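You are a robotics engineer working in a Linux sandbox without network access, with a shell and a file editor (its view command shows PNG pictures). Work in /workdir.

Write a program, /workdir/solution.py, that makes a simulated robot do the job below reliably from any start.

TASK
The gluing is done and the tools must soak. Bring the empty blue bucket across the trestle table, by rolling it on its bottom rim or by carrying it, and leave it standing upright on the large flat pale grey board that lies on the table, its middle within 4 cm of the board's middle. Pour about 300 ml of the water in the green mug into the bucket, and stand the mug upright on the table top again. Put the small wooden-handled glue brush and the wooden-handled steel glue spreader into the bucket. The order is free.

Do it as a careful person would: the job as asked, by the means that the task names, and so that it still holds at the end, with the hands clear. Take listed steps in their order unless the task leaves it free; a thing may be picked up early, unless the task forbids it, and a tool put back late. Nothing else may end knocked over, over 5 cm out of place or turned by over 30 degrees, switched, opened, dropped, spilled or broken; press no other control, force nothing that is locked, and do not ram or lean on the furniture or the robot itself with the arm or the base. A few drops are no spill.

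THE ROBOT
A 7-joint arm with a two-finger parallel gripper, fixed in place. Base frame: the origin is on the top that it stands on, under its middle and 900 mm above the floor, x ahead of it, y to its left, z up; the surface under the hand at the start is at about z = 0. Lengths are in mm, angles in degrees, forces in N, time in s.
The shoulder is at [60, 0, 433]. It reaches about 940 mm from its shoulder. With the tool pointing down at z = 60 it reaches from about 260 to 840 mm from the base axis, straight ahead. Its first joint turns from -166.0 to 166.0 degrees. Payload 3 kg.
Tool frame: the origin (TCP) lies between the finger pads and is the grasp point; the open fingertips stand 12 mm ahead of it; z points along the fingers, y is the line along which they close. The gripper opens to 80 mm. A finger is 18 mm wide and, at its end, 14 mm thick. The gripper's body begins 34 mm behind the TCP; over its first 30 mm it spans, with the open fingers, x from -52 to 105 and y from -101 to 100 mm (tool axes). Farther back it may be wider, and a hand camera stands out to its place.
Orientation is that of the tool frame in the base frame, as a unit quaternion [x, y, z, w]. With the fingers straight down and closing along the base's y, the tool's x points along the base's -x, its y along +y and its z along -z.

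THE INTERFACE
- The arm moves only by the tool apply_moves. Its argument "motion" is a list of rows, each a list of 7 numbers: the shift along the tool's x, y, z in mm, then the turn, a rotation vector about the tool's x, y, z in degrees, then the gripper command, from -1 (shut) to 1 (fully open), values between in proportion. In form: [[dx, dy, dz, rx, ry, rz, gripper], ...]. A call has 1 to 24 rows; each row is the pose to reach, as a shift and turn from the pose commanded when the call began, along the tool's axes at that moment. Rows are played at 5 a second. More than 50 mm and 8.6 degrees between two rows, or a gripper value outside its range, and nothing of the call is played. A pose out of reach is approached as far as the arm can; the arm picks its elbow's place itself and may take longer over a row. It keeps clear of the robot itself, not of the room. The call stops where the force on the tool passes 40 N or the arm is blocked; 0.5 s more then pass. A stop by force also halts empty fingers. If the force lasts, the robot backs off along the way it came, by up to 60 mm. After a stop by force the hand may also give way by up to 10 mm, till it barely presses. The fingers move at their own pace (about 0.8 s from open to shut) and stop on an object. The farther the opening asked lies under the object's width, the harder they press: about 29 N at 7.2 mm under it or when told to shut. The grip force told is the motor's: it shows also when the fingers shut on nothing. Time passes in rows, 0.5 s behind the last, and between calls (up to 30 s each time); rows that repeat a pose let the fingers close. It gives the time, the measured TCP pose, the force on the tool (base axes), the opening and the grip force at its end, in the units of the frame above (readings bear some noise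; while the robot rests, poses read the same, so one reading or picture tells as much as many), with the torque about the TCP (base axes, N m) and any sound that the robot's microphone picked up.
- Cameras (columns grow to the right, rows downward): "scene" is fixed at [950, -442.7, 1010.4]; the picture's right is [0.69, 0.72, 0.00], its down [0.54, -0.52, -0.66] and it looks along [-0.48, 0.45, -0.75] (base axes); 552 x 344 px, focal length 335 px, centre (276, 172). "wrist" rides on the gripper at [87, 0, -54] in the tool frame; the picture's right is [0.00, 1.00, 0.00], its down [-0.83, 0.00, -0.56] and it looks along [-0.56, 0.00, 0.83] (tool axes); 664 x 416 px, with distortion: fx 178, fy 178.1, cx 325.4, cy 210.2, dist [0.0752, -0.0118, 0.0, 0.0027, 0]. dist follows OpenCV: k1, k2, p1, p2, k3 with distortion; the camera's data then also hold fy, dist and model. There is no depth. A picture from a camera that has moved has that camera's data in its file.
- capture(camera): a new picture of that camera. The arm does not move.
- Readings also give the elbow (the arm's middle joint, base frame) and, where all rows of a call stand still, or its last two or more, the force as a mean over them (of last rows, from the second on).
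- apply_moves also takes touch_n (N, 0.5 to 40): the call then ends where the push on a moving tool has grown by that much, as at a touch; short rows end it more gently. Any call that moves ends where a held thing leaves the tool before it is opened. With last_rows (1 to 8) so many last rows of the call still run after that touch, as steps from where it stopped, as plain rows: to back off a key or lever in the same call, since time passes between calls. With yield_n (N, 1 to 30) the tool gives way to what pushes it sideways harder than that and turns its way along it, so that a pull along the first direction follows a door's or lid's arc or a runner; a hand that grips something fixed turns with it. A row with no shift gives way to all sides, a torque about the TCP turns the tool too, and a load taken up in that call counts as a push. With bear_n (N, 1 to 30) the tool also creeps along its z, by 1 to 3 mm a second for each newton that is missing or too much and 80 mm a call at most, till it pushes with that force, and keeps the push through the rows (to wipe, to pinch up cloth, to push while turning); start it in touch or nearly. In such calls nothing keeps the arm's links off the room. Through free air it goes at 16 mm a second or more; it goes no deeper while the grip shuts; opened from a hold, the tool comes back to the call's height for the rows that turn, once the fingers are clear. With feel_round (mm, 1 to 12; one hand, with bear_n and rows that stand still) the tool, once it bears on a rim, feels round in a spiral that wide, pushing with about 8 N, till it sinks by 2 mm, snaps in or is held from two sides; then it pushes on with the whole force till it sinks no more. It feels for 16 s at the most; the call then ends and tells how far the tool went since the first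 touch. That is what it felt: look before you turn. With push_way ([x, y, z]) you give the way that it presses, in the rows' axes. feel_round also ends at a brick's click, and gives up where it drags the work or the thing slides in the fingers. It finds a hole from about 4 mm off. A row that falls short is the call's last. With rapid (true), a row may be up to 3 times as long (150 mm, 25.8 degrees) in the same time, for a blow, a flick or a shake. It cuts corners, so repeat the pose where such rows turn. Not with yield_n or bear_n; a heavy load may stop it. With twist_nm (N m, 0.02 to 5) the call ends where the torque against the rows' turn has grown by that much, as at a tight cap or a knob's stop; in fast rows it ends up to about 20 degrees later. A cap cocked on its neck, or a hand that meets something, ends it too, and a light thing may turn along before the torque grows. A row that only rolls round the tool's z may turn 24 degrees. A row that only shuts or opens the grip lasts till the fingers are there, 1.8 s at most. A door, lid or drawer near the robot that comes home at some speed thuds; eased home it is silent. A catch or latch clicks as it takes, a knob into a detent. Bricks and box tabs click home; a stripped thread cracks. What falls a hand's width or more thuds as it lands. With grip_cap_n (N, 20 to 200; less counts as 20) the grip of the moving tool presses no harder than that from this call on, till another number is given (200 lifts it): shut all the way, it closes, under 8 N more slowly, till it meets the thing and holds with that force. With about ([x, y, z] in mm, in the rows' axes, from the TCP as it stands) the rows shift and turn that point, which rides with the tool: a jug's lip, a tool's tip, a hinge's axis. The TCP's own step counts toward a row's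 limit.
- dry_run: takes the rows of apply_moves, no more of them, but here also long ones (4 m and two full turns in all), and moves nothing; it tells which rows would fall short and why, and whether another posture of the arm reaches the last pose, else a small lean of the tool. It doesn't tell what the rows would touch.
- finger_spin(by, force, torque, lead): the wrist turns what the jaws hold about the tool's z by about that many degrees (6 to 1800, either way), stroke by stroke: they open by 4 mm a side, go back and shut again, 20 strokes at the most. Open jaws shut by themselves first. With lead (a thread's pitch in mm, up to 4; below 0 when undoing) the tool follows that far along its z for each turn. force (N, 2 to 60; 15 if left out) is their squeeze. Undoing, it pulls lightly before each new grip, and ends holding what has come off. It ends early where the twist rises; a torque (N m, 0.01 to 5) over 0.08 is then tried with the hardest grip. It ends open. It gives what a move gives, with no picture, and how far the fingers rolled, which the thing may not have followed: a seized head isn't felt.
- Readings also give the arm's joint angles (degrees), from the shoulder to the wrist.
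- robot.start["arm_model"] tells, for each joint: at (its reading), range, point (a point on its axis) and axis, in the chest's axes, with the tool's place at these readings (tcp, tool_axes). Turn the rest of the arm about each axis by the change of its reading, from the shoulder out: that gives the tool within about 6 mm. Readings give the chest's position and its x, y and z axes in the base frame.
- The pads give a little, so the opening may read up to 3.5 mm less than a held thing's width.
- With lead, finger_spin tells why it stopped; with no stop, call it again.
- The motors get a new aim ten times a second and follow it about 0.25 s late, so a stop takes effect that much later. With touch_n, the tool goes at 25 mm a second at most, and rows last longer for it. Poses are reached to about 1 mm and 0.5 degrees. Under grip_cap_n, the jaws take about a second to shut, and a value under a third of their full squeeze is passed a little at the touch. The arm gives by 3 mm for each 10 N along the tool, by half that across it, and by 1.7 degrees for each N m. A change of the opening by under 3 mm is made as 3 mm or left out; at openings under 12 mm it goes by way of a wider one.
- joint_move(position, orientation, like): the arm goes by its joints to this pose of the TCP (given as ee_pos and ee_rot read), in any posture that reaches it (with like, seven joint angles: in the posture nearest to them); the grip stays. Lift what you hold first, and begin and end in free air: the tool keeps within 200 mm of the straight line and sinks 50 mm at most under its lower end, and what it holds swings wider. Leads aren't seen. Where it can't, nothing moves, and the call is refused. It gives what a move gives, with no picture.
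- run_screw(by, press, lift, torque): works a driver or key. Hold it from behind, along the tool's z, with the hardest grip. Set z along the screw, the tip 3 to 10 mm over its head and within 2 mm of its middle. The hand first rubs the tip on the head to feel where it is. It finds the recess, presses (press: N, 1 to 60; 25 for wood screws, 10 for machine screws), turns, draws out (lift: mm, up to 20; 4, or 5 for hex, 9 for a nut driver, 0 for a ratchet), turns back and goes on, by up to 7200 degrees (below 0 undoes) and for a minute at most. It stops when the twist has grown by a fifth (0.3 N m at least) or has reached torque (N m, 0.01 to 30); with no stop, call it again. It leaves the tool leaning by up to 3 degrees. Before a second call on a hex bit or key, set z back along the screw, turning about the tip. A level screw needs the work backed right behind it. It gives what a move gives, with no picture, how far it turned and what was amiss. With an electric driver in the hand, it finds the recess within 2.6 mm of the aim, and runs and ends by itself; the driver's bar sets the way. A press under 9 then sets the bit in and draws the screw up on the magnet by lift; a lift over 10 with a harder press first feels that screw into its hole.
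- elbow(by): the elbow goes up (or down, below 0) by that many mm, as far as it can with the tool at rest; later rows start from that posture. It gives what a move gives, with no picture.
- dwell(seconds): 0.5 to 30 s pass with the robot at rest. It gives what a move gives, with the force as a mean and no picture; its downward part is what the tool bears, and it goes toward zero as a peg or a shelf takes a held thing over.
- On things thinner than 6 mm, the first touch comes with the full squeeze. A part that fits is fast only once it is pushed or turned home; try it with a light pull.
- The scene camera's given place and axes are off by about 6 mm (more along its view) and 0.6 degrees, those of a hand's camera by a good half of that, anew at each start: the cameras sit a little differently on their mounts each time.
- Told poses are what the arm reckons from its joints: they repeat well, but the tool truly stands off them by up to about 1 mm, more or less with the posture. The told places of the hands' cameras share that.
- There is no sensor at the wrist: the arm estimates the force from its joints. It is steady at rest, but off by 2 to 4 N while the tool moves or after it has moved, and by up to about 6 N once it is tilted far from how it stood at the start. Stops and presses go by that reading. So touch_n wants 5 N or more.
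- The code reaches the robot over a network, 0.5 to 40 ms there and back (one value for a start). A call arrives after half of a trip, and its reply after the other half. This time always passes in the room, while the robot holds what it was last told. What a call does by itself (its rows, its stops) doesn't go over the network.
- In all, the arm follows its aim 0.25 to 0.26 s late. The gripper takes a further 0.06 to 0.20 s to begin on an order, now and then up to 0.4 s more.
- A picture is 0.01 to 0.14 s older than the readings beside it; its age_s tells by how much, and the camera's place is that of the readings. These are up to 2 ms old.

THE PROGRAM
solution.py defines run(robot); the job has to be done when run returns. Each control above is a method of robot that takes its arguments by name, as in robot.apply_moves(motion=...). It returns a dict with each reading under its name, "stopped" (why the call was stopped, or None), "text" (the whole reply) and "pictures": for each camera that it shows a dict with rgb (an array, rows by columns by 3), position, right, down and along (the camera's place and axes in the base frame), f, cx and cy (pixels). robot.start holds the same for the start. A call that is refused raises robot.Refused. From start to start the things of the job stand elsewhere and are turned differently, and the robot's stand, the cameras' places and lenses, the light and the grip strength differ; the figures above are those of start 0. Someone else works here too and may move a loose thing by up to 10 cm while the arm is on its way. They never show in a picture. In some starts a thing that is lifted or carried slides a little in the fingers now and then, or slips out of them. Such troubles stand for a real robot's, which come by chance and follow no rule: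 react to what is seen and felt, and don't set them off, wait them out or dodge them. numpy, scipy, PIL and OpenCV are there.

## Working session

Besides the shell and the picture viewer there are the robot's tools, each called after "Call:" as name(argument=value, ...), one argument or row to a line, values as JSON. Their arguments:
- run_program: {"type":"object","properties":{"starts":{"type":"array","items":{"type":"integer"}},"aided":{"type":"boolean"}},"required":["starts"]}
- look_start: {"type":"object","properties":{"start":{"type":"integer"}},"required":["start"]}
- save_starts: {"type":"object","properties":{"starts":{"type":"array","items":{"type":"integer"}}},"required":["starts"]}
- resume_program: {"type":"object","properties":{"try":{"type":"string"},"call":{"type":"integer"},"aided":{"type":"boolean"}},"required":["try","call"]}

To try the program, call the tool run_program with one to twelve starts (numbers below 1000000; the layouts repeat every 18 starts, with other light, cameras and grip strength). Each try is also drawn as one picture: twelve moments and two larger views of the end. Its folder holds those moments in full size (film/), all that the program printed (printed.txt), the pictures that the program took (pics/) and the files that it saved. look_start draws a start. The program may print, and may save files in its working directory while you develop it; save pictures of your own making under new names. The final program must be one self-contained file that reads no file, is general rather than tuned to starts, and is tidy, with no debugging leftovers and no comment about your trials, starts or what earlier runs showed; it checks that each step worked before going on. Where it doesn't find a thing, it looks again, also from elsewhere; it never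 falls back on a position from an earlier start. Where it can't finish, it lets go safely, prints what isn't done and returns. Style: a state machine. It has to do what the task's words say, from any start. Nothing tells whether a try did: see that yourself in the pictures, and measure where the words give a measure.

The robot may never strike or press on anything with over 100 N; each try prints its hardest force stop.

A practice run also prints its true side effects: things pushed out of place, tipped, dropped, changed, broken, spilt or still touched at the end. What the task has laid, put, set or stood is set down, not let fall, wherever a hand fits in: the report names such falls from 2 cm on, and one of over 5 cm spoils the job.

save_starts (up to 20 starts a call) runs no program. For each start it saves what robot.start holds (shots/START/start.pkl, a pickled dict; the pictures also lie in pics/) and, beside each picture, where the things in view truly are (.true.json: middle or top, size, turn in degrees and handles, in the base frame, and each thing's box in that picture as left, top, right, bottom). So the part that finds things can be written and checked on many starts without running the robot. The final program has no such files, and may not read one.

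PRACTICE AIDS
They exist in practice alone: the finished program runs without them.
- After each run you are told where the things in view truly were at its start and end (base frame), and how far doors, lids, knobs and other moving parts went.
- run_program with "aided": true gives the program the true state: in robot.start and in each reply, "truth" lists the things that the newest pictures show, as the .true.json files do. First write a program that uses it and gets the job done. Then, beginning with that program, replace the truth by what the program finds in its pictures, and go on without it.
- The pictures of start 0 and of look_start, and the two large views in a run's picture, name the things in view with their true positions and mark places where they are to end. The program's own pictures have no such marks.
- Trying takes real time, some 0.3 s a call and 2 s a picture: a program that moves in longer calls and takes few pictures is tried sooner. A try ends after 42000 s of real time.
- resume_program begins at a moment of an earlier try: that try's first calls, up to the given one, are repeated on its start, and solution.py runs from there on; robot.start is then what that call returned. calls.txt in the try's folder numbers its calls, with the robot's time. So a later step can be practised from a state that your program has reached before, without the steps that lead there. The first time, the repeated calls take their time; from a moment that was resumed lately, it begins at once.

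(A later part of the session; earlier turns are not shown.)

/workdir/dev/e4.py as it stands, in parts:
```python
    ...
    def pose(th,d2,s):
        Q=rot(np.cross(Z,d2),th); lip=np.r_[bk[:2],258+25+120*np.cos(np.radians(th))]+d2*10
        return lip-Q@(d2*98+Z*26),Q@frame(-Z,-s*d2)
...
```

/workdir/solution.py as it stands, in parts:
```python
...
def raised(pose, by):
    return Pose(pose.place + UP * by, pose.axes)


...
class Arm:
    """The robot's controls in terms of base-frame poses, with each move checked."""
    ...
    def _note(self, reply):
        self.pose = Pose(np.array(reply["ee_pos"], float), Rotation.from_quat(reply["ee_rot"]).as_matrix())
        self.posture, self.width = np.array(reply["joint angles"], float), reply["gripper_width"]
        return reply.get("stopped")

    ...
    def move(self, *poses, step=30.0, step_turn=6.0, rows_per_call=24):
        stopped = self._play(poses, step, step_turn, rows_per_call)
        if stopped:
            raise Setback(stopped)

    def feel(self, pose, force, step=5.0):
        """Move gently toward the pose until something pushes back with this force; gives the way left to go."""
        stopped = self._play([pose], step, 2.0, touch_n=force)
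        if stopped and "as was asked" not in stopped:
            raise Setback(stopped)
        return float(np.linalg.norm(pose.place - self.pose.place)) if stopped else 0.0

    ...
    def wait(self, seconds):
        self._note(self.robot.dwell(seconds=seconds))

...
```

```bash
cd /workdir && cat dev/mk.sh dev/exp_tail.py build.sh; wc -l src/*
```

```text
mk () 
{ 
    ./build.sh final;
    echo "EXTRA = $1; CAP = $2" >> solution.py;
    cat dev/exp_tail.py >> solution.py
}


def run(robot):
    arm = Arm(robot, None)
    near = arm.pose
    grip = raised(near, -62 - EXTRA)
    print("left", arm.feel(grip, 8))
    arm.command = -1
    arm._note(robot.apply_moves(motion=[[0, 0, 0, 0, 0, 0, -1]] * 5, **CAP))
    def tell(tag):
        r = robot.capture(camera="wrist")
        t = [t for t in r["truth"] if t["name"] == "mug"][0]
        print(tag, np.round(arm.pose.place, 1), arm.width, t["centre"], t["tilt"], "slide", round(arm.pose.place[2] - grip.place[2] - t["centre"][2] + 60))
    tell("grip")
    arm.move(raised(grip, 62), step=5); tell("up")
    arm.wait(1); tell("later")
#!/bin/bash
# build.sh final | pour | nopour
cd /workdir
cat src/[a-z]_*.py > solution.py
if [ "$1" != final ]; then
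  echo "NO_POUR = $([ "$1" = nopour ] && echo True || echo False); VERBOSE = True" >> solution.py
  echo "STATES = '$(python3 - <<'P'
import re
s=open('/workdir/src/i_job.py').read()
names=set(re.findall(r'(?:return|else|=) self\.(\w+)(?=\s|$)',s))
defs=set(re.findall(r'def (\w+)\(self\):',s))
print(' '.join(sorted(names&defs)))
P
)'" >> solution.py
  cat dev/tail.py >> solution.py
fi
python3 -m py_compile solution.py && grep '^STATES' solution.py; awk 'length>120 && FILENAME ~ /src/ {print FILENAME": "FNR}' src/*.py
  103 src/a_head.py
  111 src/b_view.py
  128 src/c_round.py
   38 src/d_mug.py
   59 src/e_board.py
  185 src/f_tools.py
  234 src/g_arm.py
   74 src/h_grips.py
  511 src/i_job.py
 1443 total
```

```bash
cd /workdir && cat src/a_head.py src/g_arm.py src/h_grips.py
```

```text
"""Stand the bucket on the board, pour 300 ml of water into it and put the two glue tools in to soak.

Lengths are in mm, angles in degrees, places in the robot's base frame.
"""
from collections import Counter, namedtuple
from itertools import product

import cv2
import numpy as np
from scipy import ndimage
from scipy.optimize import least_squares
from scipy.spatial import ConvexHull
from scipy.spatial.transform import Rotation


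class Setback(Exception):
    """A step didn't go as it should."""


# ---------------------------------------------------------------- geometry

UP = np.array([0.0, 0.0, 1.0])
Pose = namedtuple("Pose", "place axes")


def unit(vector):
    vector = np.asarray(vector, float)
    return vector / np.linalg.norm(vector)


def wrap(angle):
    return (angle + 180) % 360 - 180


def heading(angle):
    """The level unit vector (or vectors) at this angle from the x axis."""
    angle = np.radians(angle)
    return np.stack([np.cos(angle), np.sin(angle), 0 * angle], -1)


def bearing(vector):
    return float(np.degrees(np.arctan2(vector[1], vector[0])))


def span(vectors):
    """The level length of a vector (or of vectors)."""
    return np.hypot(vectors[..., 0], vectors[..., 1])


def at_height(place, height):
    return np.array([place[0], place[1], height], float)


def turn(axis, angle):
    return Rotation.from_rotvec(unit(axis) * np.radians(angle)).as_matrix()


def turn_between(start, end):
    """The rotation vector, in degrees and in the first axes, that leads from them to the second."""
    return np.degrees(Rotation.from_matrix(start.T @ end).as_rotvec())


def pointing(yaw, lean=0.0):
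    """Hand axes with the fingers leaning from straight down toward yaw and the camera on the other side."""
    sine, cosine = np.sin(np.radians(lean)), np.cos(np.radians(lean))
    way = heading(yaw)
    return np.column_stack([-cosine * way - sine * UP, [-way[1], way[0], 0.0], sine * way - cosine * UP])


def raised(pose, by):
    return Pose(pose.place + UP * by, pose.axes)


def overhead(pose, height):
    """The pose taken up to this height, and shifted out or in where the arm can't go straight up from it."""
    radius = span(pose.place)
    return Pose(at_height(pose.place * np.clip(radius, 430, 660) / radius, height), pose.axes)


def straight(start, end, count):
    """Even steps from one pose to another."""
    rotation = np.radians(turn_between(start.axes, end.axes))
    return [Pose(start.place + (end.place - start.place) * part,
                 start.axes @ Rotation.from_rotvec(rotation * part).as_matrix())
            for part in np.arange(1, count + 1) / count]


def swing(start, end, count):
    """Even steps from one pose to another on an arc round the robot."""
    first, last = ((bearing(pose.place), span(pose.place)) for pose in (start, end))
    polar = np.linspace(first, last, count + 1)[1:]
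    return [Pose(at_height(heading(angle) * radius, pose.place[2]), pose.axes)
            for (angle, radius), pose in zip(polar, straight(start, end, count))]


def climb(score, start, steps, rounds):
    """The best score near the start and where it is, by ever finer grids."""
    offsets = np.array(list(product((-2, -1, 0, 1, 2), repeat=len(start)))) * np.asarray(steps, float)
    for _ in range(rounds):
        scores = score(start + offsets)
        start, offsets = start + offsets[np.argmax(scores)], offsets / 2.5
    return scores.max(), start


# ---------------------------------------------------------------- planning

Post = namedtuple("Post", "place radius height")
Option = namedtuple("Option", "poses bonus detail", defaults=(0.0, None))
Plan = namedtuple("Plan", "poses posture detail")
ROBOT_POSTS = [Post(np.array([-25.0, 40.0, 0.0]), 178, 102), Post(np.array([100.0, 170.0, 0.0]), 67, 102),
               Post(np.array([100.0, -90.0, 0.0]), 66, 102)]
LEFTMOST = 90.0  # beyond this bearing the arm comes near the robot's own mast
HAND_BALLS = np.array([[0, y, z, 28] for y in (-78, -39, 0, 39, 78) for z in (-58, -85)]
                      + [[0, 0, -130, 52], [0, 0, -190, 55], [0, 0, -240, 52], [87, 0, -62, 30], [-32, 0, -75, 28]],
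                      float)


def gap(places, post):
    """How far these places are from an upright cylinder."""
    return np.hypot(np.maximum(0, span(places - post.place) - post.radius), np.maximum(0, places[..., 2] - post.height))


class Planner:
    """The arm's geometry, worked on many postures at once, to choose among ways of doing a step."""
    EASY = np.array([0.0, 0.0, 0.0, 110.0, 0.0, 70.0, -45.0])
    PULL = np.array([0.1, 0.1, 1.0, 0.1, 0.3, 0.1, 0.05])
    ELBOW_RANGE = (30.0, 177.0)  # with the margin that all joints keep: never stretched, nearly folded at most

    def __init__(self, start):
        model = start["arm_model"]
        chest = np.array(start["chest position"], float)
        self.at = np.array(model["at"], float)
        self.low, self.high = np.array(model["range"], float).T
        self.low[3], self.high[3] = self.ELBOW_RANGE
        self.point = np.array(model["point"], float) + chest
        self.axis = np.array([unit(axis) for axis in model["axis"]])
        self.tcp = np.array(model["tcp"], float) + chest
        self.tool = Rotation.from_matrix(np.array(model["tool_axes"], float).T).as_matrix()
        self.failed = []

    def forward(self, postures):
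        """The TCP's places, the hand's axes, and each joint's point and axis."""
        angles = np.radians(postures - self.at)[..., None, None]
        rotation, shift = np.tile(np.eye(3), (len(postures), 1, 1)), np.zeros((len(postures), 3))
        points, axes = [], []
        for joint, (point, axis) in enumerate(zip(self.point, self.axis)):
            points.append(rotation @ point + shift)
            axes.append(rotation @ axis)
            skew, angle = np.cross(np.eye(3), axis), angles[:, joint]
            rotation = rotation @ (np.eye(3) + np.sin(angle) * skew + (1 - np.cos(angle)) * (skew @ skew))
            shift = points[-1] - rotation @ point
        return rotation @ self.tcp + shift, rotation @ self.tool, np.stack(points, 1), np.stack(axes, 1)

    def solve(self, postures, places, turns, rounds, ease):
        """Postures near the given ones that reach the poses, and by how much they miss them."""
        for left in range(rounds, -1, -1):
            tcp, hand, points, axes = self.forward(postures)
            error = np.hstack([(places - tcp) / 300, Rotation.from_matrix(turns @ hand.transpose(0, 2, 1)).as_rotvec()])
            size = np.linalg.norm(error, axis=1)
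            if not left:
                break
            error *= np.minimum(1, 0.4 / (size + 1e-9))[:, None]
            rates = np.concatenate([np.cross(axes, tcp[:, None] - points) / 300, axes], 2)
            jacobian = rates.transpose(0, 2, 1)
            inverse = rates @ np.linalg.inv(jacobian @ rates + 1e-3 * np.eye(6))
            wish = self.PULL * (self.EASY - postures)
            wish += 3 * (np.maximum(0, self.low + 25 - postures) - np.maximum(0, postures - self.high + 25))
            wish = np.radians(wish)[..., None] * ease * (left > 3)
            step = wish + inverse @ (error[..., None] - jacobian @ wish)
            postures = np.clip(postures + np.degrees(step[..., 0]), self.low, self.high)
        return postures, size * 300

    def seeds(self, places, turns):
        """Elbow-up postures from which to solve for these poses."""
        postures = np.tile([0.0, 15.0, 0.0, 110.0, 0.0, 55.0, 0.0], (len(places), 1))
        postures[:, 0] = np.degrees(np.arctan2(places[:, 1], places[:, 0]))
        rest = self.forward(postures)[1].transpose(0, 2, 1) @ turns
        roll = np.degrees(np.arctan2(rest[:, 1, 0] - rest[:, 0, 1], rest[:, 0, 0] + rest[:, 1, 1]))
        middle = (self.low[6] + self.high[6]) / 2
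        postures[:, 6] = np.clip(middle + wrap(roll - middle), self.low[6], self.high[6])
        return postures

    def clearance(self, postures, posts):
        """How far the forearm, the wrist and the hand keep from the posts."""
        tcp, hand, points, axes = self.forward(postures)
        elbow, wrist = points[:, 3], points[:, 4]
        arm = [elbow + (wrist - elbow) * part for part in (0, 0.25, 0.5, 0.75, 1)]
        arm += [wrist + axes[:, 5] * 70, wrist - axes[:, 5] * 70]
        balls = np.concatenate([np.stack(arm, 1), tcp[:, None] + HAND_BALLS[:, :3] @ hand.transpose(0, 2, 1)], 1)
        radii = np.r_[80, 80, 80, 80, 65, 55, 55, HAND_BALLS[:, 3]]
        return np.min([(gap(balls, post) - radii).min(1) for post in posts], 0)

    def failures(self, places, turns):
        """How many plans that ended near each of these poses have gone wrong."""
        return sum((np.linalg.norm(places - pose.place, axis=-1) < 25) & ((turns * pose.axes).sum((-2, -1)) > 2.88)
                   for pose in self.failed)

    def rank(self, options, posts):
        """Plans for those options whose poses the arm can follow with room to spare, the best first."""
        if not options:
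            return []
        places, turns = (np.array([[pose[k] for pose in option.poses] for option in options]) for k in (0, 1))
        first, miss = self.solve(self.seeds(places[:, 0], turns[:, 0]), places[:, 0], turns[:, 0], 40, 0.1)
        postures, margin, clear = first, 25.0, 40.0
        for step in range(2 * places.shape[1] - 1):
            ends = [step // 2, (step + 1) // 2]
            between = Rotation.from_matrix(turns[:, ends].mean(1)).as_matrix()
            postures, missed = self.solve(postures, places[:, ends].mean(1), between, 8, 0.03)
            miss = np.maximum(miss, missed)
            margin = np.minimum(margin, np.minimum(postures - self.low, self.high - postures).min(1))
            clear = np.minimum(clear, self.clearance(postures, posts))
        behind = np.maximum(0, np.degrees(np.arctan2(places[..., 1], places[..., 0])).max(1) - LEFTMOST)
        score = margin + clear - 0.05 * np.abs(first[:, 4]) + [option.bonus for option in options]
        score -= 3 * behind + 12 * self.failures(places[:, -1], turns[:, -1])
        good = (miss < 2) & (margin > 7) & (clear > 12)
        return [Plan(options[k].poses, first[k], options[k].detail) for k in np.argsort(-score) if good[k]]

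    def choose(self, options, posts, aim):
        plans = self.rank(options, posts)
        if not plans:
            raise Setback(f"there is no safe way to {aim}")
        return plans[0]


# ---------------------------------------------------------------- moving

CAMERA = np.array([87.0, 0.0, -54.0])
TRAVEL_HEIGHT = 400.0


class Arm:
    """The robot's controls in terms of base-frame poses, with each move checked."""

    def __init__(self, robot, planner):
        self.robot, self.planner = robot, planner
        self.mount = self.plan = None
        self.pose = self.posture = self.width = None
        self._note(robot.start)
        self.command = float(np.clip(self.width / 40 - 1, -1, 1))

    def _note(self, reply):
        self.pose = Pose(np.array(reply["ee_pos"], float), Rotation.from_quat(reply["ee_rot"]).as_matrix())
        self.posture, self.width = np.array(reply["joint angles"], float), reply["gripper_width"]
        return reply.get("stopped")

    def _play(self, poses, step, step_turn, rows_per_call=24, **settings):
        """Move through the poses in rows of at most this size; gives the reason for a stop, if there was one."""
        rows, last = [], self.pose
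        for pose in poses:
            size = max(np.linalg.norm(pose.place - last.place) / step,
                       np.linalg.norm(turn_between(last.axes, pose.axes)) / step_turn)
            rows += straight(last, pose, max(1, int(np.ceil(size))))
            last = pose
        for first in range(0, len(rows), rows_per_call):
            call = rows[first:first + rows_per_call]
            motion = [[*(row.place - self.pose.place) @ self.pose.axes, *turn_between(self.pose.axes, row.axes),
                       self.command] for row in call]
            stopped = self._note(self.robot.apply_moves(motion=np.array(motion).tolist(), **settings))
            if stopped:
                return stopped
            self._check_arrival(call[-1])
        return None

    def _check_arrival(self, pose):
        if (np.linalg.norm(pose.place - self.pose.place) > 15
                or np.linalg.norm(turn_between(self.pose.axes, pose.axes)) > 7):
            raise Setback("the arm fell short of its aim")

    def move(self, *poses, step=30.0, step_turn=6.0, rows_per_call=24):
        stopped = self._play(poses, step, step_turn, rows_per_call)
        if stopped:
            raise Setback(stopped)

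    def feel(self, pose, force, step=5.0):
        """Move gently toward the pose until something pushes back with this force; gives the way left to go."""
        stopped = self._play([pose], step, 2.0, touch_n=force)
        if stopped and "as was asked" not in stopped:
            raise Setback(stopped)
        return float(np.linalg.norm(pose.place - self.pose.place)) if stopped else 0.0

    def reach(self, pose, within):
        """Feel the way to a pose that should be free."""
        if self.feel(pose, 8) > within and self.feel(pose, 8) > within:
            raise Setback("something is in the hand's way")

    def rise(self, height=TRAVEL_HEIGHT):
        place = self.pose.place
        if place[2] < height - 10:
            upright_to = height if span(place) > 430 else 160
            self.move(raised(self.pose, np.clip(upright_to - place[2], 5, 80)), overhead(self.pose, height))

    def _by_joints(self, pose, posture, halvings):
        """Go to the pose by the joints; a way that the robot refuses is tried in two halves."""
        try:
            stopped = self._note(self.robot.joint_move(
                position=pose.place.tolist(), orientation=Rotation.from_matrix(pose.axes).as_quat().tolist(),
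                like=posture.tolist()))
        except self.robot.Refused as refusal:
            self.wait(0.5)
            if not halvings:
                raise Setback(f"the arm finds no way: {refusal}") from refusal
            halfway = (self.posture + posture) / 2
            place, axes = (part[0] for part in self.planner.forward(halfway[None])[:2])
            height = max(place[2], (self.pose.place[2] + pose.place[2]) / 2)
            self._by_joints(Pose(at_height(place, height), axes), halfway, halvings - 1)
            self._by_joints(pose, posture, halvings - 1)
        else:
            if stopped:
                raise Setback(stopped)
            self._check_arrival(pose)

    def fly(self, plan, height=TRAVEL_HEIGHT):
        """Go up, and over the things to the plan's first pose."""
        self.plan = plan
        self.rise(height)
        self._by_joints(plan.poses[0], plan.posture, 2)

    def jaws(self, opening):
        self.command = opening / 40 - 1
        self._note(self.robot.apply_moves(motion=[[0, 0, 0, 0, 0, 0, self.command]] * (3 if opening else 5)))

    def wait(self, seconds):
        self._note(self.robot.dwell(seconds=seconds))

    def look(self):
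        view = View(self.robot.capture(camera="wrist")["pictures"]["wrist"], self.pose, self.width)
        return view if self.mount is None else view.mounted(self.mount)

    def look_from_afar(self):
        return View(self.robot.capture(camera="scene")["pictures"]["scene"])


def camera_at(place, yaw, lean):
    """The hand's pose that puts its camera at this place."""
    axes = pointing(yaw, lean)
    return Pose(place - axes @ CAMERA, axes)


# ---------------------------------------------------------------- grips and poses

WallPinch = namedtuple("WallPinch", "radius depth lean")
PINCH = {BUCKET: WallPinch(117.4, 13.0, 6.0), MUG: WallPinch(46.7, 26.0, 3.5)}
OPENING = {BUCKET: 50.0, MUG: 36.0, BRUSH: 46.0, SPREADER: 46.0}
WIDTHS = {BUCKET: (1.0, 16.0), MUG: (1.0, 9.0), BRUSH: (6.0, 34.0), SPREADER: (24.0, 34.0)}
END_LEAN = 36.0  # the farthest that the hand can lean back over a handle's end without touching the table
TOOL_HEIGHT = 500.0  # from here on a hanging tool clears the bucket
FINGERTIPS = np.array([[x, y, 12.0] for x in (-9, 9) for y in (-37, 37)])
HAND_CORNERS = np.array([[x, side * y, -34.0] for x, y in ((-52, 30), (-22, 101), (22, 101), (105, 25))
                         for side in (-1, 0, 1)])
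ToolGrip = namedtuple("ToolGrip", "station flip lean roll")


def wall_pinch(thing, foot, angle, side):
    """The hand pinching a round thing's wall at this bearing from its axis, with the fingers along its taper."""
    radius, depth, lean = PINCH[thing]
    return Pose(foot + heading(angle) * radius + UP * (thing.height - depth),
                turn(heading(angle + 90), lean) @ pointing(angle + side))


def pouring(bucket, way, side, tilt):
    """The hand's pose that tilts the mug toward this bearing, with its lip over the bucket's middle."""
    rise = 25 + MUG.height * np.cos(np.radians(tilt)) + 45 * max(0.0, 1 - tilt / 30)
    lip = bucket + heading(way) * 10 + UP * (BUCKET.height + rise)
    upright = wall_pinch(MUG, -heading(way) * MUG.top_radius - UP * MUG.height, way + 180, side)
    tipped = turn(heading(way + 90), tilt)
    return Pose(lip + tipped @ upright.place, tipped @ upright.axes)


def tilt_that_leaves(water):
    """The mug's tilt at which it holds just this much."""
    tilts = np.arange(86.0, 0.0, -1.0)
    return float(np.interp(water, [water_held(MUG.height, tilt) for tilt in tilts], tilts))


def end_grip(tool):
    return ToolGrip(tool.end_station, 0, -END_LEAN, 0)


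def tool_pinch(lying, grip):
    """The hand astride a lying tool, with its fingertips just over the table."""
    axes = turn(heading(lying.yaw), grip.roll) @ pointing(lying.yaw + grip.flip, grip.lean)
    height = 2 - (FINGERTIPS @ axes[2]).min()
    return Pose(at_height(lying.middle + heading(lying.yaw) * grip.station, height), axes)


def hand_room(clutter, pose, under):
    """How far the parts of the hand that are lower than this keep from what lies on the table."""
    parts = pose.place + np.vstack([FINGERTIPS, HAND_CORNERS]) @ pose.axes.T
    return float(clutter.room(parts[parts[:, 2] < under]).min())


def approach(pose):
    top = overhead(pose, TOOL_HEIGHT)
    return [top, *straight(top, raised(pose, 130), 2), pose]


def laying(tool, lying, grip):
    """The hand's way down on an arc round the tool's far end, which lays the tool flat even if it hangs down."""
    pose = tool_pinch(lying, grip)
    far_end = -heading(lying.yaw) * np.sign(grip.station) * (tool.length / 2 + abs(grip.station))
    arc = [Pose(pose.place + far_end * (1 - np.cos(angle)) + UP * span(far_end) * np.sin(angle), pose.axes)
           for angle in np.radians(np.arange(90, -1, -15))]
    return [overhead(arc[0], TOOL_HEIGHT), *arc]


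def lowering(bucket, yaw, tip, slant):
    """The hand centred in the bucket with the tool's tip on its floor, the tool leaning slightly toward yaw."""
    lean = slant - 5
    axes = pointing(yaw, lean)
    return Pose(bucket + heading(yaw) * 62 * np.sin(np.radians(lean)) + UP * (3 - (axes @ tip)[2]), axes)
```

```bash
cd /workdir && cat src/i_job.py
```

```text
# ---------------------------------------------------------------- the job

POUR = 300.0
Held = namedtuple("Held", "thing plan grip view")


class Job:
    """A state machine: each state is a method that does one step, checks it and returns the next state."""

    def __init__(self, robot):
        self.troubles = (Setback, robot.Refused, ValueError)
        self.planner = Planner(robot.start)
        self.arm = Arm(robot, self.planner)
        self.views, self.clutter = [], None
        self.bucket = self.board = self.mug = self.mug_handle = self.jar = None
        self.bucket_home = self.bucket_placed = self.table = None
        self.footprints = [np.zeros(3)]
        self.first_water = self.water = self.last_tilt = None
        self.clinging = 27.0
        self.lying, self.mistakes, self.ferried, self.soaking = {}, [], set(), set()
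        self.last_tool, self.wood, self.entries, self.blocked = None, 0, [], []
        self.held, self.opening, self.way_out = None, 80.0, []
        self.visits = Counter()

    def run(self):
        state = self.survey
        while state is not None:
            self.visits[state.__name__] += 1
            try:
                state = state()
            except self.troubles as trouble:
                print(f"Setback in {state.__name__}: {trouble}")
                self.planner.failed += self.arm.plan.poses[-1:] if self.arm.plan else []
                state = self.recover
            if state is not None and self.visits[state.__name__] >= (25 if state == self.recover else 50):
                state = self.give_up

    # ---- what is known

    def posts(self, without=None):
        posts = list(ROBOT_POSTS)
        if self.bucket is not None and without is not BUCKET:
            posts.append(Post(self.bucket, BUCKET.top_radius, self.bucket[2] + BUCKET.height))
        if self.mug is not None and without is not MUG:
            posts.append(Post(self.mug, 53, MUG.height))
            handle = (self.mug, 95) if self.mug_handle is None else (self.mug + heading(self.mug_handle) * 70, 25)
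            posts.append(Post(*handle, 108))
        if self.jar is not None:
            posts.append(Post(self.jar, 85, JAR.height))
        return posts

    def poured(self):
        return 0.0 if self.first_water is None else self.first_water - self.water

    def needs_water(self):
        return self.first_water is None or (self.poured() < POUR - 30 and self.water > 30)

    def tools_left(self):
        return [tool for tool in (BRUSH, SPREADER) if tool not in self.soaking]

    def next_step(self):
        if self.bucket_placed is None:
            return self.grip_bucket
        if self.needs_water():
            return self.inspect_mug
        return self.grip_tool if self.tools_left() else self.finish

    def on_table(self, places):
        """How far these places lie inside the area spanned by things that stood on the table."""
        return -(places[..., :2] @ self.table[:, :2].T + self.table[:, 2]).max(-1)

    def free_places(self, room):
        places = Grid(*WORK_AREA, 30).points.reshape(-1, 3)
        return places[(self.clutter.room(places) > room) & (self.on_table(places) > 55)
                      & (board_gap(self.board, places) > 90) & (span(places) > 300) & (span(places) < 680)]

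    # ---- looking

    def go_and_look(self, poses, aim, height=TRAVEL_HEIGHT):
        options = [Option([pose], -0.03 * abs(span(pose.place) - 520)) for pose in poses]
        self.arm.fly(self.planner.choose(options, self.posts(), aim), height)
        return self.arm.look()

    def sweep(self, radius, height, bearings):
        """Pictures of the table from these bearings, taken from the nearer end on."""
        from_left = bearing(self.arm.pose.place) > np.mean(bearings)
        return [self.go_and_look([camera_at(at_height(heading(angle) * radius, height), angle, -17)], "look round")
                for angle in sorted(np.clip(bearings, -100, LEFTMOST + 6), reverse=from_left)]

    def search(self, find, name):
        """What the finder makes of the latest pictures, or else of new ones from other places."""
        found = find(self.views)
        for radius, height in ((600, 520), (380, 700)):
            if found is None:
                found = find(self.sweep(radius, height, range(-75, 100, 34)))
        if found is None:
            raise Setback(f"the {name} is nowhere to be seen")
        return found

    def rim_of(self, thing, view, foot):
        seen = find_round([view], thing)
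        rim = None if seen is None or span(seen - foot) > 45 else trace_rim(view, thing, at_height(seen, foot[2]))
        if rim is None:
            raise Setback(f"the {thing.name} no longer stands where it was")
        return rim

    # ---- gripping and letting go

    def open_to(self, opening):
        self.opening = opening
        self.arm.jaws(opening)

    def close_on(self, thing, plan, grip):
        self.arm.reach(grip, 4)
        self.arm.jaws(0)
        least, most = WIDTHS[thing]
        if not least < self.arm.width < most:
            raise Setback(f"the fingers missed the {thing.name}")
        self.held = Held(thing, plan, grip, self.arm.look())

    def pinch_wall(self, thing, foot, plan):
        near, grip = plan.poses[1:3]
        self.arm.fly(plan)
        self.open_to(OPENING[thing])
        self.arm.move(near, step=20)
        if not stands_at(self.arm.look(), thing, foot, 12):
            raise Setback(f"the {thing.name} no longer stands where it was")
        self.close_on(thing, plan, grip)

    def check_hold(self, least):
        """Make sure that the round thing in the hand still looks as when it was gripped; gives the picture."""
        thing, view = self.held.thing, self.arm.look()
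        same = likeness(self.held.view, view, thing)
        if self.arm.width < WIDTHS[thing][0] or same < 0.3:
            raise Setback(f"the {thing.name} isn't in the hand")
        if same < least:
            raise Setback(f"the {thing.name} has slid in the fingers")
        return view

    def set_down(self, pose, highest=50.0):
        """Lower what the hand holds until the table bears it, open the fingers and draw them out."""
        thing = self.held.thing
        beyond, force = (10, 12 if thing is BUCKET else 9) if thing in PINCH else (1.5, 8)
        if self.arm.pose.place[2] > pose.place[2] + 70:
            self.arm.move(raised(pose, 65), step=15, step_turn=3)
        end = raised(pose, -beyond)
        if all(self.arm.feel(end, force, step=3) > beyond + most for most in (8, highest)):
            raise Setback(f"something is under the {thing.name}")
        self.held = None
        self.arm.jaws(self.opening)
        self.arm.move(raised(self.arm.pose, 70), step=15)

    def lay_down(self, plan):
        self.arm.fly(plan, TOOL_HEIGHT)
        self.arm.move(plan.poses[1])
        self.arm.move(*plan.poses[2:-1], step=12)
        self.set_down(plan.poses[-1], highest=np.inf)

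    def put_back(self):
        thing, plan, grip, _ = self.held
        here = self.arm.pose
        if thing in PINCH and span(here.place - grip.place) > 30:
            height = max(here.place[2], plan.poses[4].place[2])
            yaw = bearing(here.axes[:, 0]) - bearing(grip.axes[:, 0])
            level = Pose(at_height(here.place, height), turn(UP, yaw) @ grip.axes)
            self.arm.move(level, *swing(level, overhead(grip, height), 12), step=15, step_turn=2)
        elif thing not in PINCH:
            plans = self.plan_laying(thing, plan.detail)
            if plans:
                return self.lay_down(plans[0])
            self.arm.fly(plan, TOOL_HEIGHT)
            self.arm.move(raised(grip, 200))
            self.arm.feel(raised(grip, 60), 8)
        return self.set_down(grip, highest=np.inf)

    def back_out(self):
        """Leave the bucket, if the hand is in it."""
        way, self.way_out = self.way_out, []
        self.arm.move(*way, step=12)

    def let_go(self):
        """Read the pose anew, put back what is still in the hand, open the fingers and go up."""
        self.arm.wait(0.5)
        self.back_out()
        if self.held is not None and self.arm.width > WIDTHS[self.held.thing][0] / 2:
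            self.put_back()
        self.held = None
        self.arm.jaws(self.opening)
        self.arm.rise()

    # ---- states: finding things

    def survey(self):
        self.arm.rise()
        self.open_to(80)
        self.views = self.sweep(500, 620, (-45, 10, 65))
        self.clutter = Clutter(self.views)
        self.bucket = self.search(lambda views: find_round(views, BUCKET), BUCKET.name)
        self.mug = self.search(lambda views: find_round(views, MUG), MUG.name)
        self.mug_handle = handle_bearing(self.views, self.mug)
        jar = find_round(self.views + [self.arm.look_from_afar()], JAR)
        self.jar = self.jar if jar is None else jar
        if self.board is None:
            self.board = self.search(find_board, "board")
            self.bucket_home = self.bucket
        return self.inspect_bucket

    def inspect_bucket(self):
        foot = at_height(self.bucket, BOARD_TOP if board_gap(self.board, self.bucket) < -40 else 0)

        def look(roll):
            return self.go_and_look([Pose(foot + UP * 420, pointing(bearing(foot) + roll))], "look into the bucket")

        views = [look(roll) for roll in ((-60, 45, 165) if self.arm.mount is None else (20,))]
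        rims = [self.rim_of(BUCKET, view, foot) for view in views]
        if self.arm.mount is None:
            mount = fit_mount(views, [pixels for _, pixels in rims], rims[0][0])
            rims = [self.rim_of(BUCKET, view.mounted(mount), foot) for view in views]
            if max(span(rim - rims[0][0]) for rim, _ in rims) > 3:
                raise Setback("the bucket moved while it was being measured")
            self.arm.mount = mount
            self.views = [view.mounted(mount) for view in self.views]
        self.bucket = at_height(rims[-1][0], foot[2])
        wood = wood_in_bucket(views[-1], self.bucket)
        if self.last_tool is not None and wood > self.wood + 60:
            self.soaking.add(self.last_tool)
        self.last_tool, self.wood = None, wood
        unmoved = self.bucket_placed is not None and span(self.bucket - self.bucket_placed) < 4
        return self.locate_tools if unmoved else self.inspect_board

    def inspect_board(self):
        middle = self.board.middle
        flanks = self.sweep(span(middle), 620, bearing(middle) + np.array([-36, 36]))
        seen = find_board(self.views + flanks, middle, 360)
        if seen is not None and (span(seen.middle - middle) > 20 or board_gap(seen, self.bucket) > 100):
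            self.board = seen
        lenient = self.bucket_placed is not None or self.visits["carry_bucket"] > 2
        placed = span(self.bucket - self.board.middle) < (33 if lenient else 27)
        self.bucket_placed = self.bucket if placed else None
        return self.locate_tools

    def locate_tools(self):
        self.lying = find_tools(self.views, self.tools_left(), 0.45, mistakes=self.mistakes)
        self.footprints += [self.board.middle, *(lying.middle for lying in self.lying.values()),
                            *(self.bucket_home + RING * BUCKET.foot_radius), *(self.mug + RING * MUG.foot_radius)]
        self.table = ConvexHull(np.array(self.footprints)[:, :2]).equations
        return self.next_step()

    # ---- states: the bucket

    def grip_bucket(self):
        start, goal, posts = self.bucket, self.board.middle, self.posts(without=BUCKET)
        nearest = min(posts, key=lambda post: gap(goal, post))
        goal = goal + heading(bearing(goal - nearest.place)) * np.clip(120 - gap(goal, nearest), 0, 16)
        way = np.array([pose.place for pose in swing(Pose(start, np.eye(3)), Pose(goal, np.eye(3)), 20)])
        near = [post.height for post in posts if span(way - post.place).min() < post.radius + 150]
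        lift = 62 + max([25, *near]) * (span(goal - start) > 80)
        options = []
        for angle, side in product(range(0, 360, 20), (90, -90)):
            first, last = (wall_pinch(BUCKET, foot, bearing(foot) + angle, side) for foot in (start, goal))
            swung = np.array([foot + heading(bearing(foot) + angle) * 45 + UP * 90 for foot in (start, goal)])
            room = min(gap(swung, post).min() for post in posts) - 110
            poses = [overhead(first, TRAVEL_HEIGHT), raised(first, 49), first, raised(first, lift),
                     *swing(raised(first, lift), raised(last, lift), 6), last]
            options.append(Option(poses, 0.5 * min(room, 40)))
        self.pinch_wall(BUCKET, start, self.planner.choose(options, posts, "carry the bucket"))
        return self.carry_bucket

    def carry_bucket(self):
        poses, grip = self.held.plan.poses, self.held.grip
        fit, foot = outline_fit(self.held.view, BUCKET, self.bucket)
        shifted = poses[-1].axes @ grip.axes.T @ (foot - self.bucket) * (fit > 0.85)
        above, end = (Pose(pose.place - shifted, pose.axes) for pose in poses[-2:])
        self.arm.move(raised(grip, 45), step=6)
        self.arm.move(poses[3], step=12)
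        self.check_hold(0.62 if self.visits["carry_bucket"] < 3 else 0.45)
        self.arm.move(*poses[4:-2], above, step=20, step_turn=3)
        self.set_down(end)
        return self.survey

    # ---- states: the water

    def inspect_mug(self):
        poses = [camera_at(at_height(self.mug, 275), yaw, lean) for yaw in range(0, 360, 30) for lean in (-34, -26)]
        plan = self.planner.choose([Option([overhead(pose, TRAVEL_HEIGHT), pose]) for pose in poses],
                                   self.posts(), "look into the mug")
        self.arm.fly(plan)
        self.open_to(80)
        far = self.arm.look()
        self.rim_of(MUG, far, self.mug)
        self.arm.move(plan.poses[1])
        near = self.arm.look()
        rim, pixels = self.rim_of(MUG, near, self.mug)
        self.mug = at_height(rim, 0)
        self.mug_handle = handle_bearing([far, near], self.mug)
        water = water_in_mug(near, rim, pixels)
        if water is None or self.mug_handle is None:
            raise Setback("the mug's water or handle can't be made out")
        self.water = water
        self.first_water = self.first_water or water
        if self.last_tilt is not None:
            self.clinging = float(np.clip(water - water_held(MUG.height, self.last_tilt), 0, 70))
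        return self.grip_mug if self.needs_water() else self.survey

    def grip_mug(self):
        tilt = tilt_that_leaves(self.first_water - POUR - self.clinging)
        options = []
        for angle, side, swivel in product(range(0, 360, 15), (90, -90), range(-90, 91, 30)):
            if 45 < abs(wrap(angle - self.mug_handle)) < 120:
                grip = wall_pinch(MUG, self.mug, angle, side)
                way = angle + 180 + bearing(self.bucket) - bearing(self.mug) + swivel
                over = pouring(self.bucket, way, side, 0)
                top = overhead(grip, over.place[2])
                poses = [top, raised(grip, 62), grip, raised(grip, 62), top, *swing(top, over, 5),
                         *(pouring(self.bucket, way, side, part * tilt) for part in (0.25, 0.5, 0.75, 1))]
                options.append(Option(poses, -0.03 * abs(swivel), (way, side, tilt)))
        self.pinch_wall(MUG, self.mug, self.planner.choose(options, self.posts(without=MUG), "pour"))
        return self.pour

    def pour(self):
        poses, (way, side, tilt) = self.held.plan.poses, self.held.plan.detail

        def tip(start, end, step, rows_per_call):
            tilts = np.linspace(start, end, int(np.ceil(abs(end - start) / step)) + 1)[1:]
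            self.arm.move(*(pouring(self.bucket, way, side, angle) for angle in tilts), rows_per_call=rows_per_call)

        self.arm.move(poses[3], step=5)
        self.check_hold(0.8)
        self.arm.move(*poses[4:10], step=15, step_turn=2)
        if not stands_at(self.check_hold(0.78), BUCKET, self.bucket, 20):
            raise Setback("the bucket no longer stands where it was")
        brim = max(0.0, tilt_that_leaves(self.water) - 8)
        self.last_tilt = None
        tip(0, brim, 2, 24)
        tip(brim, tilt, 0.8, 5)
        for _ in range(3):
            self.arm.wait(1)
        self.last_tilt = tilt
        tip(tilt, tilt - 10, 2, 5)
        tip(tilt - 10, 0, 2, 18)
        self.arm.wait(2)
        return self.return_mug

    def return_mug(self):
        """Stand the mug where it was, or, if it was in the way of a tool, on a free place."""
        here, grip = self.arm.pose, self.held.grip
        handles = np.array([lying.middle + heading(lying.yaw) * 50 for lying in self.lying.values()]).reshape(-1, 3)

        def option(foot, swivel, bonus):
            turned = turn(UP, bearing(foot) - bearing(self.mug) + swivel)
            end = Pose(foot + turned @ (grip.place - self.mug), turned @ grip.axes)
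            return Option([here, *swing(here, overhead(end, here.place[2]), 6), raised(end, 65), end], bonus, foot)

        plans = []
        if any(span(handles - self.mug) < 210):
            options = [option(foot, swivel, 0.15 * min(span(handles - foot).min(), 300)
                              + 0.15 * min(span(foot - self.bucket_home), 280) - 0.03 * abs(swivel))
                       for foot in self.free_places(100) if span(foot) > 370 for swivel in (-40, 0, 40)]
            plans = self.planner.rank(options, self.posts(without=MUG))
        chosen = plans[0] if plans else option(self.mug, 0, 0)
        self.arm.move(*chosen.poses[1:-1], step=15, step_turn=2)
        self.set_down(chosen.poses[-1])
        self.mug, self.mug_handle = chosen.detail, None
        return self.inspect_mug

    # ---- states: the tools

    def plan_end_grip(self, tool, lying):
        pose = tool_pinch(lying, end_grip(tool))
        cramped = tool not in self.ferried and hand_room(self.clutter, pose, 20) < 8
        if cramped or self.planner.failures(*pose) > 2:
            return []
        return self.planner.rank([Option(approach(pose), 0, end_grip(tool))], self.posts())

    def plan_any_grip(self, tool, lying):
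        options = []
        for rank, flip, lean, roll in product(range(len(tool.stations)), (0, 180), range(-40, 20, 8), (0, -7, 7)):
            grip = ToolGrip(tool.stations[rank], flip, lean, roll)
            pose = tool_pinch(lying, grip)
            if pose.place[2] + (HAND_CORNERS @ pose.axes[2]).min() > 9:
                bonus = 2 * min(hand_room(self.clutter, pose, 20), 10) - 4 * rank - 0.1 * abs(lean) - abs(roll)
                options.append(Option(approach(pose), bonus, grip))
        return next(([plan] for plan in self.planner.rank(options, self.posts())[:8]
                     if self.plan_laying(tool, plan.detail)), [])

    def plan_laying(self, tool, grip):
        """Ways to lay a tool held with this grip on a free place where it can then be gripped by its end."""
        options = []
        for middle, yaw in product(self.free_places(50), range(0, 360, 20)):
            line = middle + heading(yaw) * np.linspace(-100, 100, 7)[:, None]
            if self.on_table(line).min() > 0 and self.clutter.room(line).min() > 45:
                pose = tool_pinch(Lying(middle, yaw), end_grip(tool))
                room = min(self.clutter.room(line).min() - 30, hand_room(self.clutter, pose, 45))
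                options.append(Option(approach(pose), 0.5 * min(room, 50) + 0.2 * min(self.on_table(line).min(), 60),
                                      Lying(middle, yaw)))
        regrips = self.planner.rank(sorted(options, key=lambda option: -option.bonus)[:900], self.posts())[:200]
        return self.planner.rank([Option(laying(tool, regrip.detail, grip), -0.1 * rank, regrip.detail)
                                  for rank, regrip in enumerate(regrips)], self.posts())

    def grip_tool(self):
        left = self.tools_left()
        tool = min(left, key=lambda tool: self.visits[tool.name] // 3 - 0.5 * (tool in self.ferried))
        self.visits[tool.name] += 1
        if tool not in self.lying:
            doubts, self.mistakes = self.mistakes, []
            self.lying[tool] = self.search(
                lambda views: find_tools(views, left, 0.5, mistakes=doubts).get(tool), tool.name)
        lying = self.lying[tool]
        self.clutter.leave_out([(lying.middle + heading(lying.yaw) * station, 28) for station in range(-90, 101, 10)])
        plans = self.plan_end_grip(tool, lying) or self.plan_any_grip(tool, lying)
        if not plans:
            raise Setback(f"there is no safe way to pick up the {tool.name}")
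        plan, grip = plans[0], plans[0].poses[-1]
        self.arm.fly(plan)
        self.open_to(OPENING[tool])
        self.arm.move(raised(grip, 130))
        seen = find_tools([self.arm.look()], left, 0.62, (lying.middle, 200)).get(tool)
        if seen is None or not alike(seen, lying):
            self.mistakes.append((tool, lying))
            raise Setback(f"the {tool.name} doesn't lie where it seemed to")
        self.arm.move(raised(tool_pinch(seen, plan.detail), 40))
        fit, seen = lies_near(self.arm.look(), tool, seen)
        if fit < 0.5:
            raise Setback(f"the {tool.name} no longer lies where it was")
        grip = tool_pinch(seen, plan.detail)
        self.arm.move(raised(grip, 30), step=12)
        self.close_on(tool, plan, grip)
        self.last_tool = tool
        self.arm.move(raised(grip, 130), step=12)
        if self.arm.width < WIDTHS[tool][0]:
            raise Setback(f"the {tool.name} isn't in the hand")
        return self.soak_tool if plan.detail == end_grip(tool) else self.ferry_tool

    def ferry_tool(self):
        """Lay a tool whose end couldn't be gripped on a place where it can."""
        self.ferried.add(self.held.thing)
        self.put_back()
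        return self.survey

    def soak_tool(self):
        tool, foot = self.held.thing, self.bucket
        beside = [Pose(foot + heading(yaw + side) * 230 + UP * (TOOL_HEIGHT + 10), pointing(yaw, -8))
                  for yaw, side in product(range(0, 360, 30), (90, -90))]
        view = self.go_and_look(beside, "look at the bucket", TOOL_HEIGHT)
        if not stands_at(view, BUCKET, foot, 10):
            raise Setback("the bucket no longer stands where it was")
        fit, tip, slant = tool_in_hand(view, tool, 90 - END_LEAN)
        if self.arm.width < WIDTHS[tool][0] or fit < 0.35 or not 10 < slant < 63 or np.linalg.norm(tip) < 160:
            raise Setback(f"the {tool.name} has slid in the fingers")
        options = []
        for yaw in range(0, 360, 10):
            low = lowering(foot, yaw, tip, slant)
            bonus = -sum(0.6 * abs(abs(wrap(yaw - other)) - 95) for other in self.entries)
            bonus -= 40 * sum(abs(wrap(yaw - other)) < 35 for other in self.blocked)
            top = Pose(at_height(low.place, TOOL_HEIGHT + 20), low.axes)
            options.append(Option([top, raised(low, 150), low], bonus, yaw))
        plan = self.planner.choose(options, self.posts(without=BUCKET), f"lower the {tool.name} into the bucket")
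        self.arm.fly(plan, TOOL_HEIGHT)
        if np.linalg.norm(tool_in_hand(self.arm.look(), tool, 90 - END_LEAN)[1] - tip) > 25:
            self.planner.failed.append(plan.poses[-1])
            return self.soak_tool
        self.way_out = plan.poses[:1]
        self.arm.move(plan.poses[1], step=15)
        end = raised(plan.poses[2], -20)
        leeway = 18 if len(self.blocked) < 3 else 35
        if all(self.arm.feel(end, 7) > 20 + most for most in (10, leeway)):
            self.blocked.append(plan.detail)
            self.back_out()
            return self.soak_tool
        self.arm.move(raised(self.arm.pose, -1.5))
        self.held = None
        self.open_to(52)
        self.back_out()
        self.entries.append(plan.detail)
        self.ferried.discard(tool)
        return self.survey

    # ---- states: recovering and ending

    def recover(self):
        self.let_go()
        return self.survey

    def give_up(self):
        for _ in range(3):
            try:
                self.let_go()
                break
            except self.troubles as trouble:
                print(f"Couldn't clear the hand: {trouble}")
        return self.report()

    def finish(self):
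        self.arm.rise(520)
        return self.report()

    def report(self):
        undone = [f"the {tool.name} isn't in the bucket" for tool in self.tools_left()]
        if abs(self.poured() - POUR) > 50:
            undone.insert(0, f"about {self.poured():.0f} ml were poured instead of {POUR:.0f}")
        if self.bucket_placed is None:
            undone.insert(0, "the bucket isn't on the board's middle")
        print("Not done: " + "; ".join(undone) if undone else
              f"Done: the bucket is {span(self.bucket - self.board.middle):.0f} mm from the board's middle "
              f"and holds about {self.poured():.0f} ml and both tools.")


def run(robot):
    Job(robot).run()
```

```bash
cd /workdir && source dev/mk.sh && mk 5 '{}' && tail -3 solution.py
```

```text
    tell("grip")
    arm.move(raised(grip, 62), step=5); tell("up")
    arm.wait(1); tell("later")
```

Call:
resume_program(
  try="017_start106",
  call=60,
  aided=true,
)

```text
start 106: the program ran to its end; ended at 138 s after 7 calls; force stops 0; side effects: mug is still touched; picture: runs/019_start106/film.png
truly, at the start (base frame, mm): washing bucket middle [132.0, -412.0, 125.0], turned -162.0 degrees; board offcut middle [403.0, 239.0, 4.0], turned 86.0 degrees; mug middle [374.0, -246.0, 60.0], turned 177.0 degrees; trestle table top [294.0, -263.0, 0.0], turned -172.0 degrees; glue brush middle [645.0, -557.0, 8.0], turned -114.0 degrees; glue spreader middle [605.0, -318.0, 9.0], turned -119.0 degrees
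truly, at the end (base frame, mm): washing bucket middle [395.0, 240.0, 133.0], turned -59.0 degrees; board offcut middle [403.0, 239.0, 4.0], turned 86.0 degrees; mug middle [373.0, -247.0, 122.0], turned 179.0 degrees; trestle table top [294.0, -263.0, 0.0], turned -172.0 degrees; glue brush middle [645.0, -557.0, 8.0], turned -114.0 degrees; glue spreader middle [605.0, -318.0, 9.0], turned -119.0 degrees; teak lipping middle [500.0, -73.0, 6.0], turned -168.0 degrees; cup hinge middle [510.0, -537.0, 7.0], turned -72.0 degrees; cup hinge middle [486.0, -696.0, 7.0], turned -162.0 degrees
left 0.0
grip [ 366.2 -288.9   89.2] 3.2 [373.0, -245.0, 60.0] 0 slide 0
up [ 366.2 -289.9  151.2] 3.2 [372.0, -246.0, 122.0] 0 slide 0
later [ 366.3 -290.1  151.2] 3.2 [373.0, -247.0, 122.0] 0 slide 0
```

```bash
cd /workdir && source dev/mk.sh && mk 3 '{}' && tail -1 solution.py
```

```text
    arm.wait(1); tell("later")
```

Call:
resume_program(
  try="017_start106",
  call=60,
  aided=true,
)

```text
start 106: the program ran to its end; ended at 138 s after 7 calls; force stops 0; side effects: mug is still touched; picture: runs/020_start106/film.png
truly, at the start (base frame, mm): washing bucket middle [132.0, -412.0, 125.0], turned -162.0 degrees; board offcut middle [403.0, 239.0, 4.0], turned 86.0 degrees; mug middle [374.0, -246.0, 60.0], turned 177.0 degrees; trestle table top [294.0, -263.0, 0.0], turned -172.0 degrees; glue brush middle [645.0, -557.0, 8.0], turned -114.0 degrees; glue spreader middle [605.0, -318.0, 9.0], turned -119.0 degrees
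truly, at the end (base frame, mm): washing bucket middle [395.0, 240.0, 133.0], turned -59.0 degrees; board offcut middle [403.0, 239.0, 4.0], turned 86.0 degrees; mug middle [372.0, -246.0, 122.0], turned 179.0 degrees; trestle table top [294.0, -263.0, 0.0], turned -172.0 degrees; glue brush middle [645.0, -557.0, 8.0], turned -114.0 degrees; glue spreader middle [605.0, -318.0, 9.0], turned -119.0 degrees; teak lipping middle [500.0, -73.0, 6.0], turned -168.0 degrees; cup hinge middle [510.0, -537.0, 7.0], turned -72.0 degrees; cup hinge middle [486.0, -696.0, 7.0], turned -162.0 degrees
left 0.0
grip [ 366.3 -289.    91.1] 3.2 [373.0, -245.0, 60.0] 0 slide 0
up [ 366.  -289.5  153. ] 3.2 [372.0, -246.0, 122.0] 0 slide 0
later [ 366.1 -289.7  153. ] 3.2 [372.0, -246.0, 122.0] 0 slide 0
```

```bash
cd /workdir && source dev/mk.sh && mk 0 '{}' && tail -1 solution.py
```

```text
    arm.wait(1); tell("later")
```

Call:
resume_program(
  try="017_start106",
  call=60,
  aided=true,
)

```text
start 106: the program ran to its end; ended at 138 s after 7 calls; force stops 0; side effects: mug is still touched; picture: runs/021_start106/film.png
truly, at the start (base frame, mm): washing bucket middle [132.0, -412.0, 125.0], turned -162.0 degrees; board offcut middle [403.0, 239.0, 4.0], turned 86.0 degrees; mug middle [374.0, -246.0, 60.0], turned 177.0 degrees; trestle table top [294.0, -263.0, 0.0], turned -172.0 degrees; glue brush middle [645.0, -557.0, 8.0], turned -114.0 degrees; glue spreader middle [605.0, -318.0, 9.0], turned -119.0 degrees
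truly, at the end (base frame, mm): washing bucket middle [395.0, 240.0, 133.0], turned -59.0 degrees; board offcut middle [403.0, 239.0, 4.0], turned 86.0 degrees; mug middle [378.0, -266.0, 74.0], turned -179.0 degrees; trestle table top [294.0, -263.0, 0.0], turned -172.0 degrees; glue brush middle [645.0, -557.0, 8.0], turned -114.0 degrees; glue spreader middle [605.0, -318.0, 9.0], turned -119.0 degrees; teak lipping middle [500.0, -73.0, 6.0], turned -168.0 degrees; cup hinge middle [510.0, -537.0, 7.0], turned -72.0 degrees; cup hinge middle [486.0, -696.0, 7.0], turned -162.0 degrees
left 0.0
grip [ 366.2 -288.9   94.2] 3.2 [373.0, -245.0, 60.0] 0 slide 0
up [ 366.1 -289.8  156.1] 2.9 [378.0, -266.0, 74.0] 21 slide 48
later [ 366.  -289.8  155.9] 2.9 [378.0, -266.0, 74.0] 21 slide 48
```

```bash
cd /workdir && cat > dev/exp_tail.py <<'E'


def run(robot):
    arm = Arm(robot, None)
    near = arm.pose
    grip = raised(near, -62 - EXTRA)
    print("left", arm.feel(grip, 8))
    arm.command = -1
    arm._note(robot.apply_moves(motion=[[0, 0, 0, 0, 0, 0, -1]] * 5, **CAP))
    def tell(tag):
        r = robot.capture(camera="wrist")
        t = [t for t in r["truth"] if t["name"] == "mug"][0]
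        print(tag, np.round(arm.pose.place, 1), arm.width, r["gripper_force"], r["contact_force"], r["ft_torque"], t["centre"], t["tilt"], "slide", round(arm.pose.place[2] - grip.place[2] - t["centre"][2] + 60))
    tell("grip")
    arm.move(raised(grip, 62), step=5); tell("up")
    arm.wait(1); tell("later")
    arm.move(raised(grip, 200), step=15); tell("high")
    arm.wait(10); tell("later")
E
source dev/mk.sh && mk 1.5 '{}' && tail -1 solution.py
```

```text
    arm.wait(10); tell("later")
```

Call:
resume_program(
  try="017_start106",
  call=60,
  aided=true,
)

```text
start 106: the program crashed; ended at 134 s after 3 calls; force stops 0; side effects: mug is still touched; picture: runs/022_start106/film.png
truly, at the start (base frame, mm): washing bucket middle [132.0, -412.0, 125.0], turned -162.0 degrees; board offcut middle [403.0, 239.0, 4.0], turned 86.0 degrees; mug middle [374.0, -246.0, 60.0], turned 177.0 degrees; trestle table top [294.0, -263.0, 0.0], turned -172.0 degrees; glue brush middle [645.0, -557.0, 8.0], turned -114.0 degrees; glue spreader middle [605.0, -318.0, 9.0], turned -119.0 degrees
truly, at the end (base frame, mm): washing bucket middle [395.0, 240.0, 133.0], turned -59.0 degrees; board offcut middle [403.0, 239.0, 4.0], turned 86.0 degrees; mug middle [373.0, -245.0, 60.0], turned 179.0 degrees; trestle table top [294.0, -263.0, 0.0], turned -172.0 degrees; glue brush middle [645.0, -557.0, 8.0], turned -114.0 degrees; glue spreader middle [605.0, -318.0, 9.0], turned -119.0 degrees; teak lipping middle [500.0, -73.0, 6.0], turned -168.0 degrees; cup hinge middle [510.0, -537.0, 7.0], turned -72.0 degrees; cup hinge middle [486.0, -696.0, 7.0], turned -162.0 degrees
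left 0.0
Traceback (most recent call last):
  File "solution.py", line 1458, in run
    tell("grip")
    ~~~~^^^^^^^^
  File "solution.py", line 1457, in tell
    print(tag, np.round(arm.pose.place, 1), arm.width, r["gripper_force"], r["contact_force"], r["ft_torque"], t["centre"], t["tilt"], "slide", round(arm.pose.place[2] - grip.place[2] - t["centre"][2] + 60))
                                                       ~^^^^^^^^^^^^^^^^^
KeyError: 'gripper_force'
```

```bash
cd /workdir && cat > dev/exp_tail.py <<'E'


def run(robot):
    arm = Arm(robot, None)
    near = arm.pose
    grip = raised(near, -62 - EXTRA)
    print("left", arm.feel(grip, 8))
    arm.command = -1
    q = robot.apply_moves(motion=[[0, 0, 0, 0, 0, 0, -1]] * 5, **CAP)
    arm._note(q)
    print(q["text"][:400])
    def tell(tag):
        r = robot.capture(camera="wrist")
        t = [t for t in r["truth"] if t["name"] == "mug"][0]
        print(tag, np.round(arm.pose.place, 1), arm.width, t["centre"], t["tilt"], "slide", round(arm.pose.place[2] - grip.place[2] - t["centre"][2] + 60))
    tell("grip")
    arm.move(raised(grip, 62), step=5); tell("up")
    q = robot.dwell(seconds=1); tell("later")
    print(q["text"][:400])
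    arm.move(raised(grip, 200), step=15); tell("high")
    arm.wait(10); tell("later")
E
source dev/mk.sh && mk 1.5 '{}' && tail -1 solution.py
```

```text
    arm.wait(10); tell("later")
```

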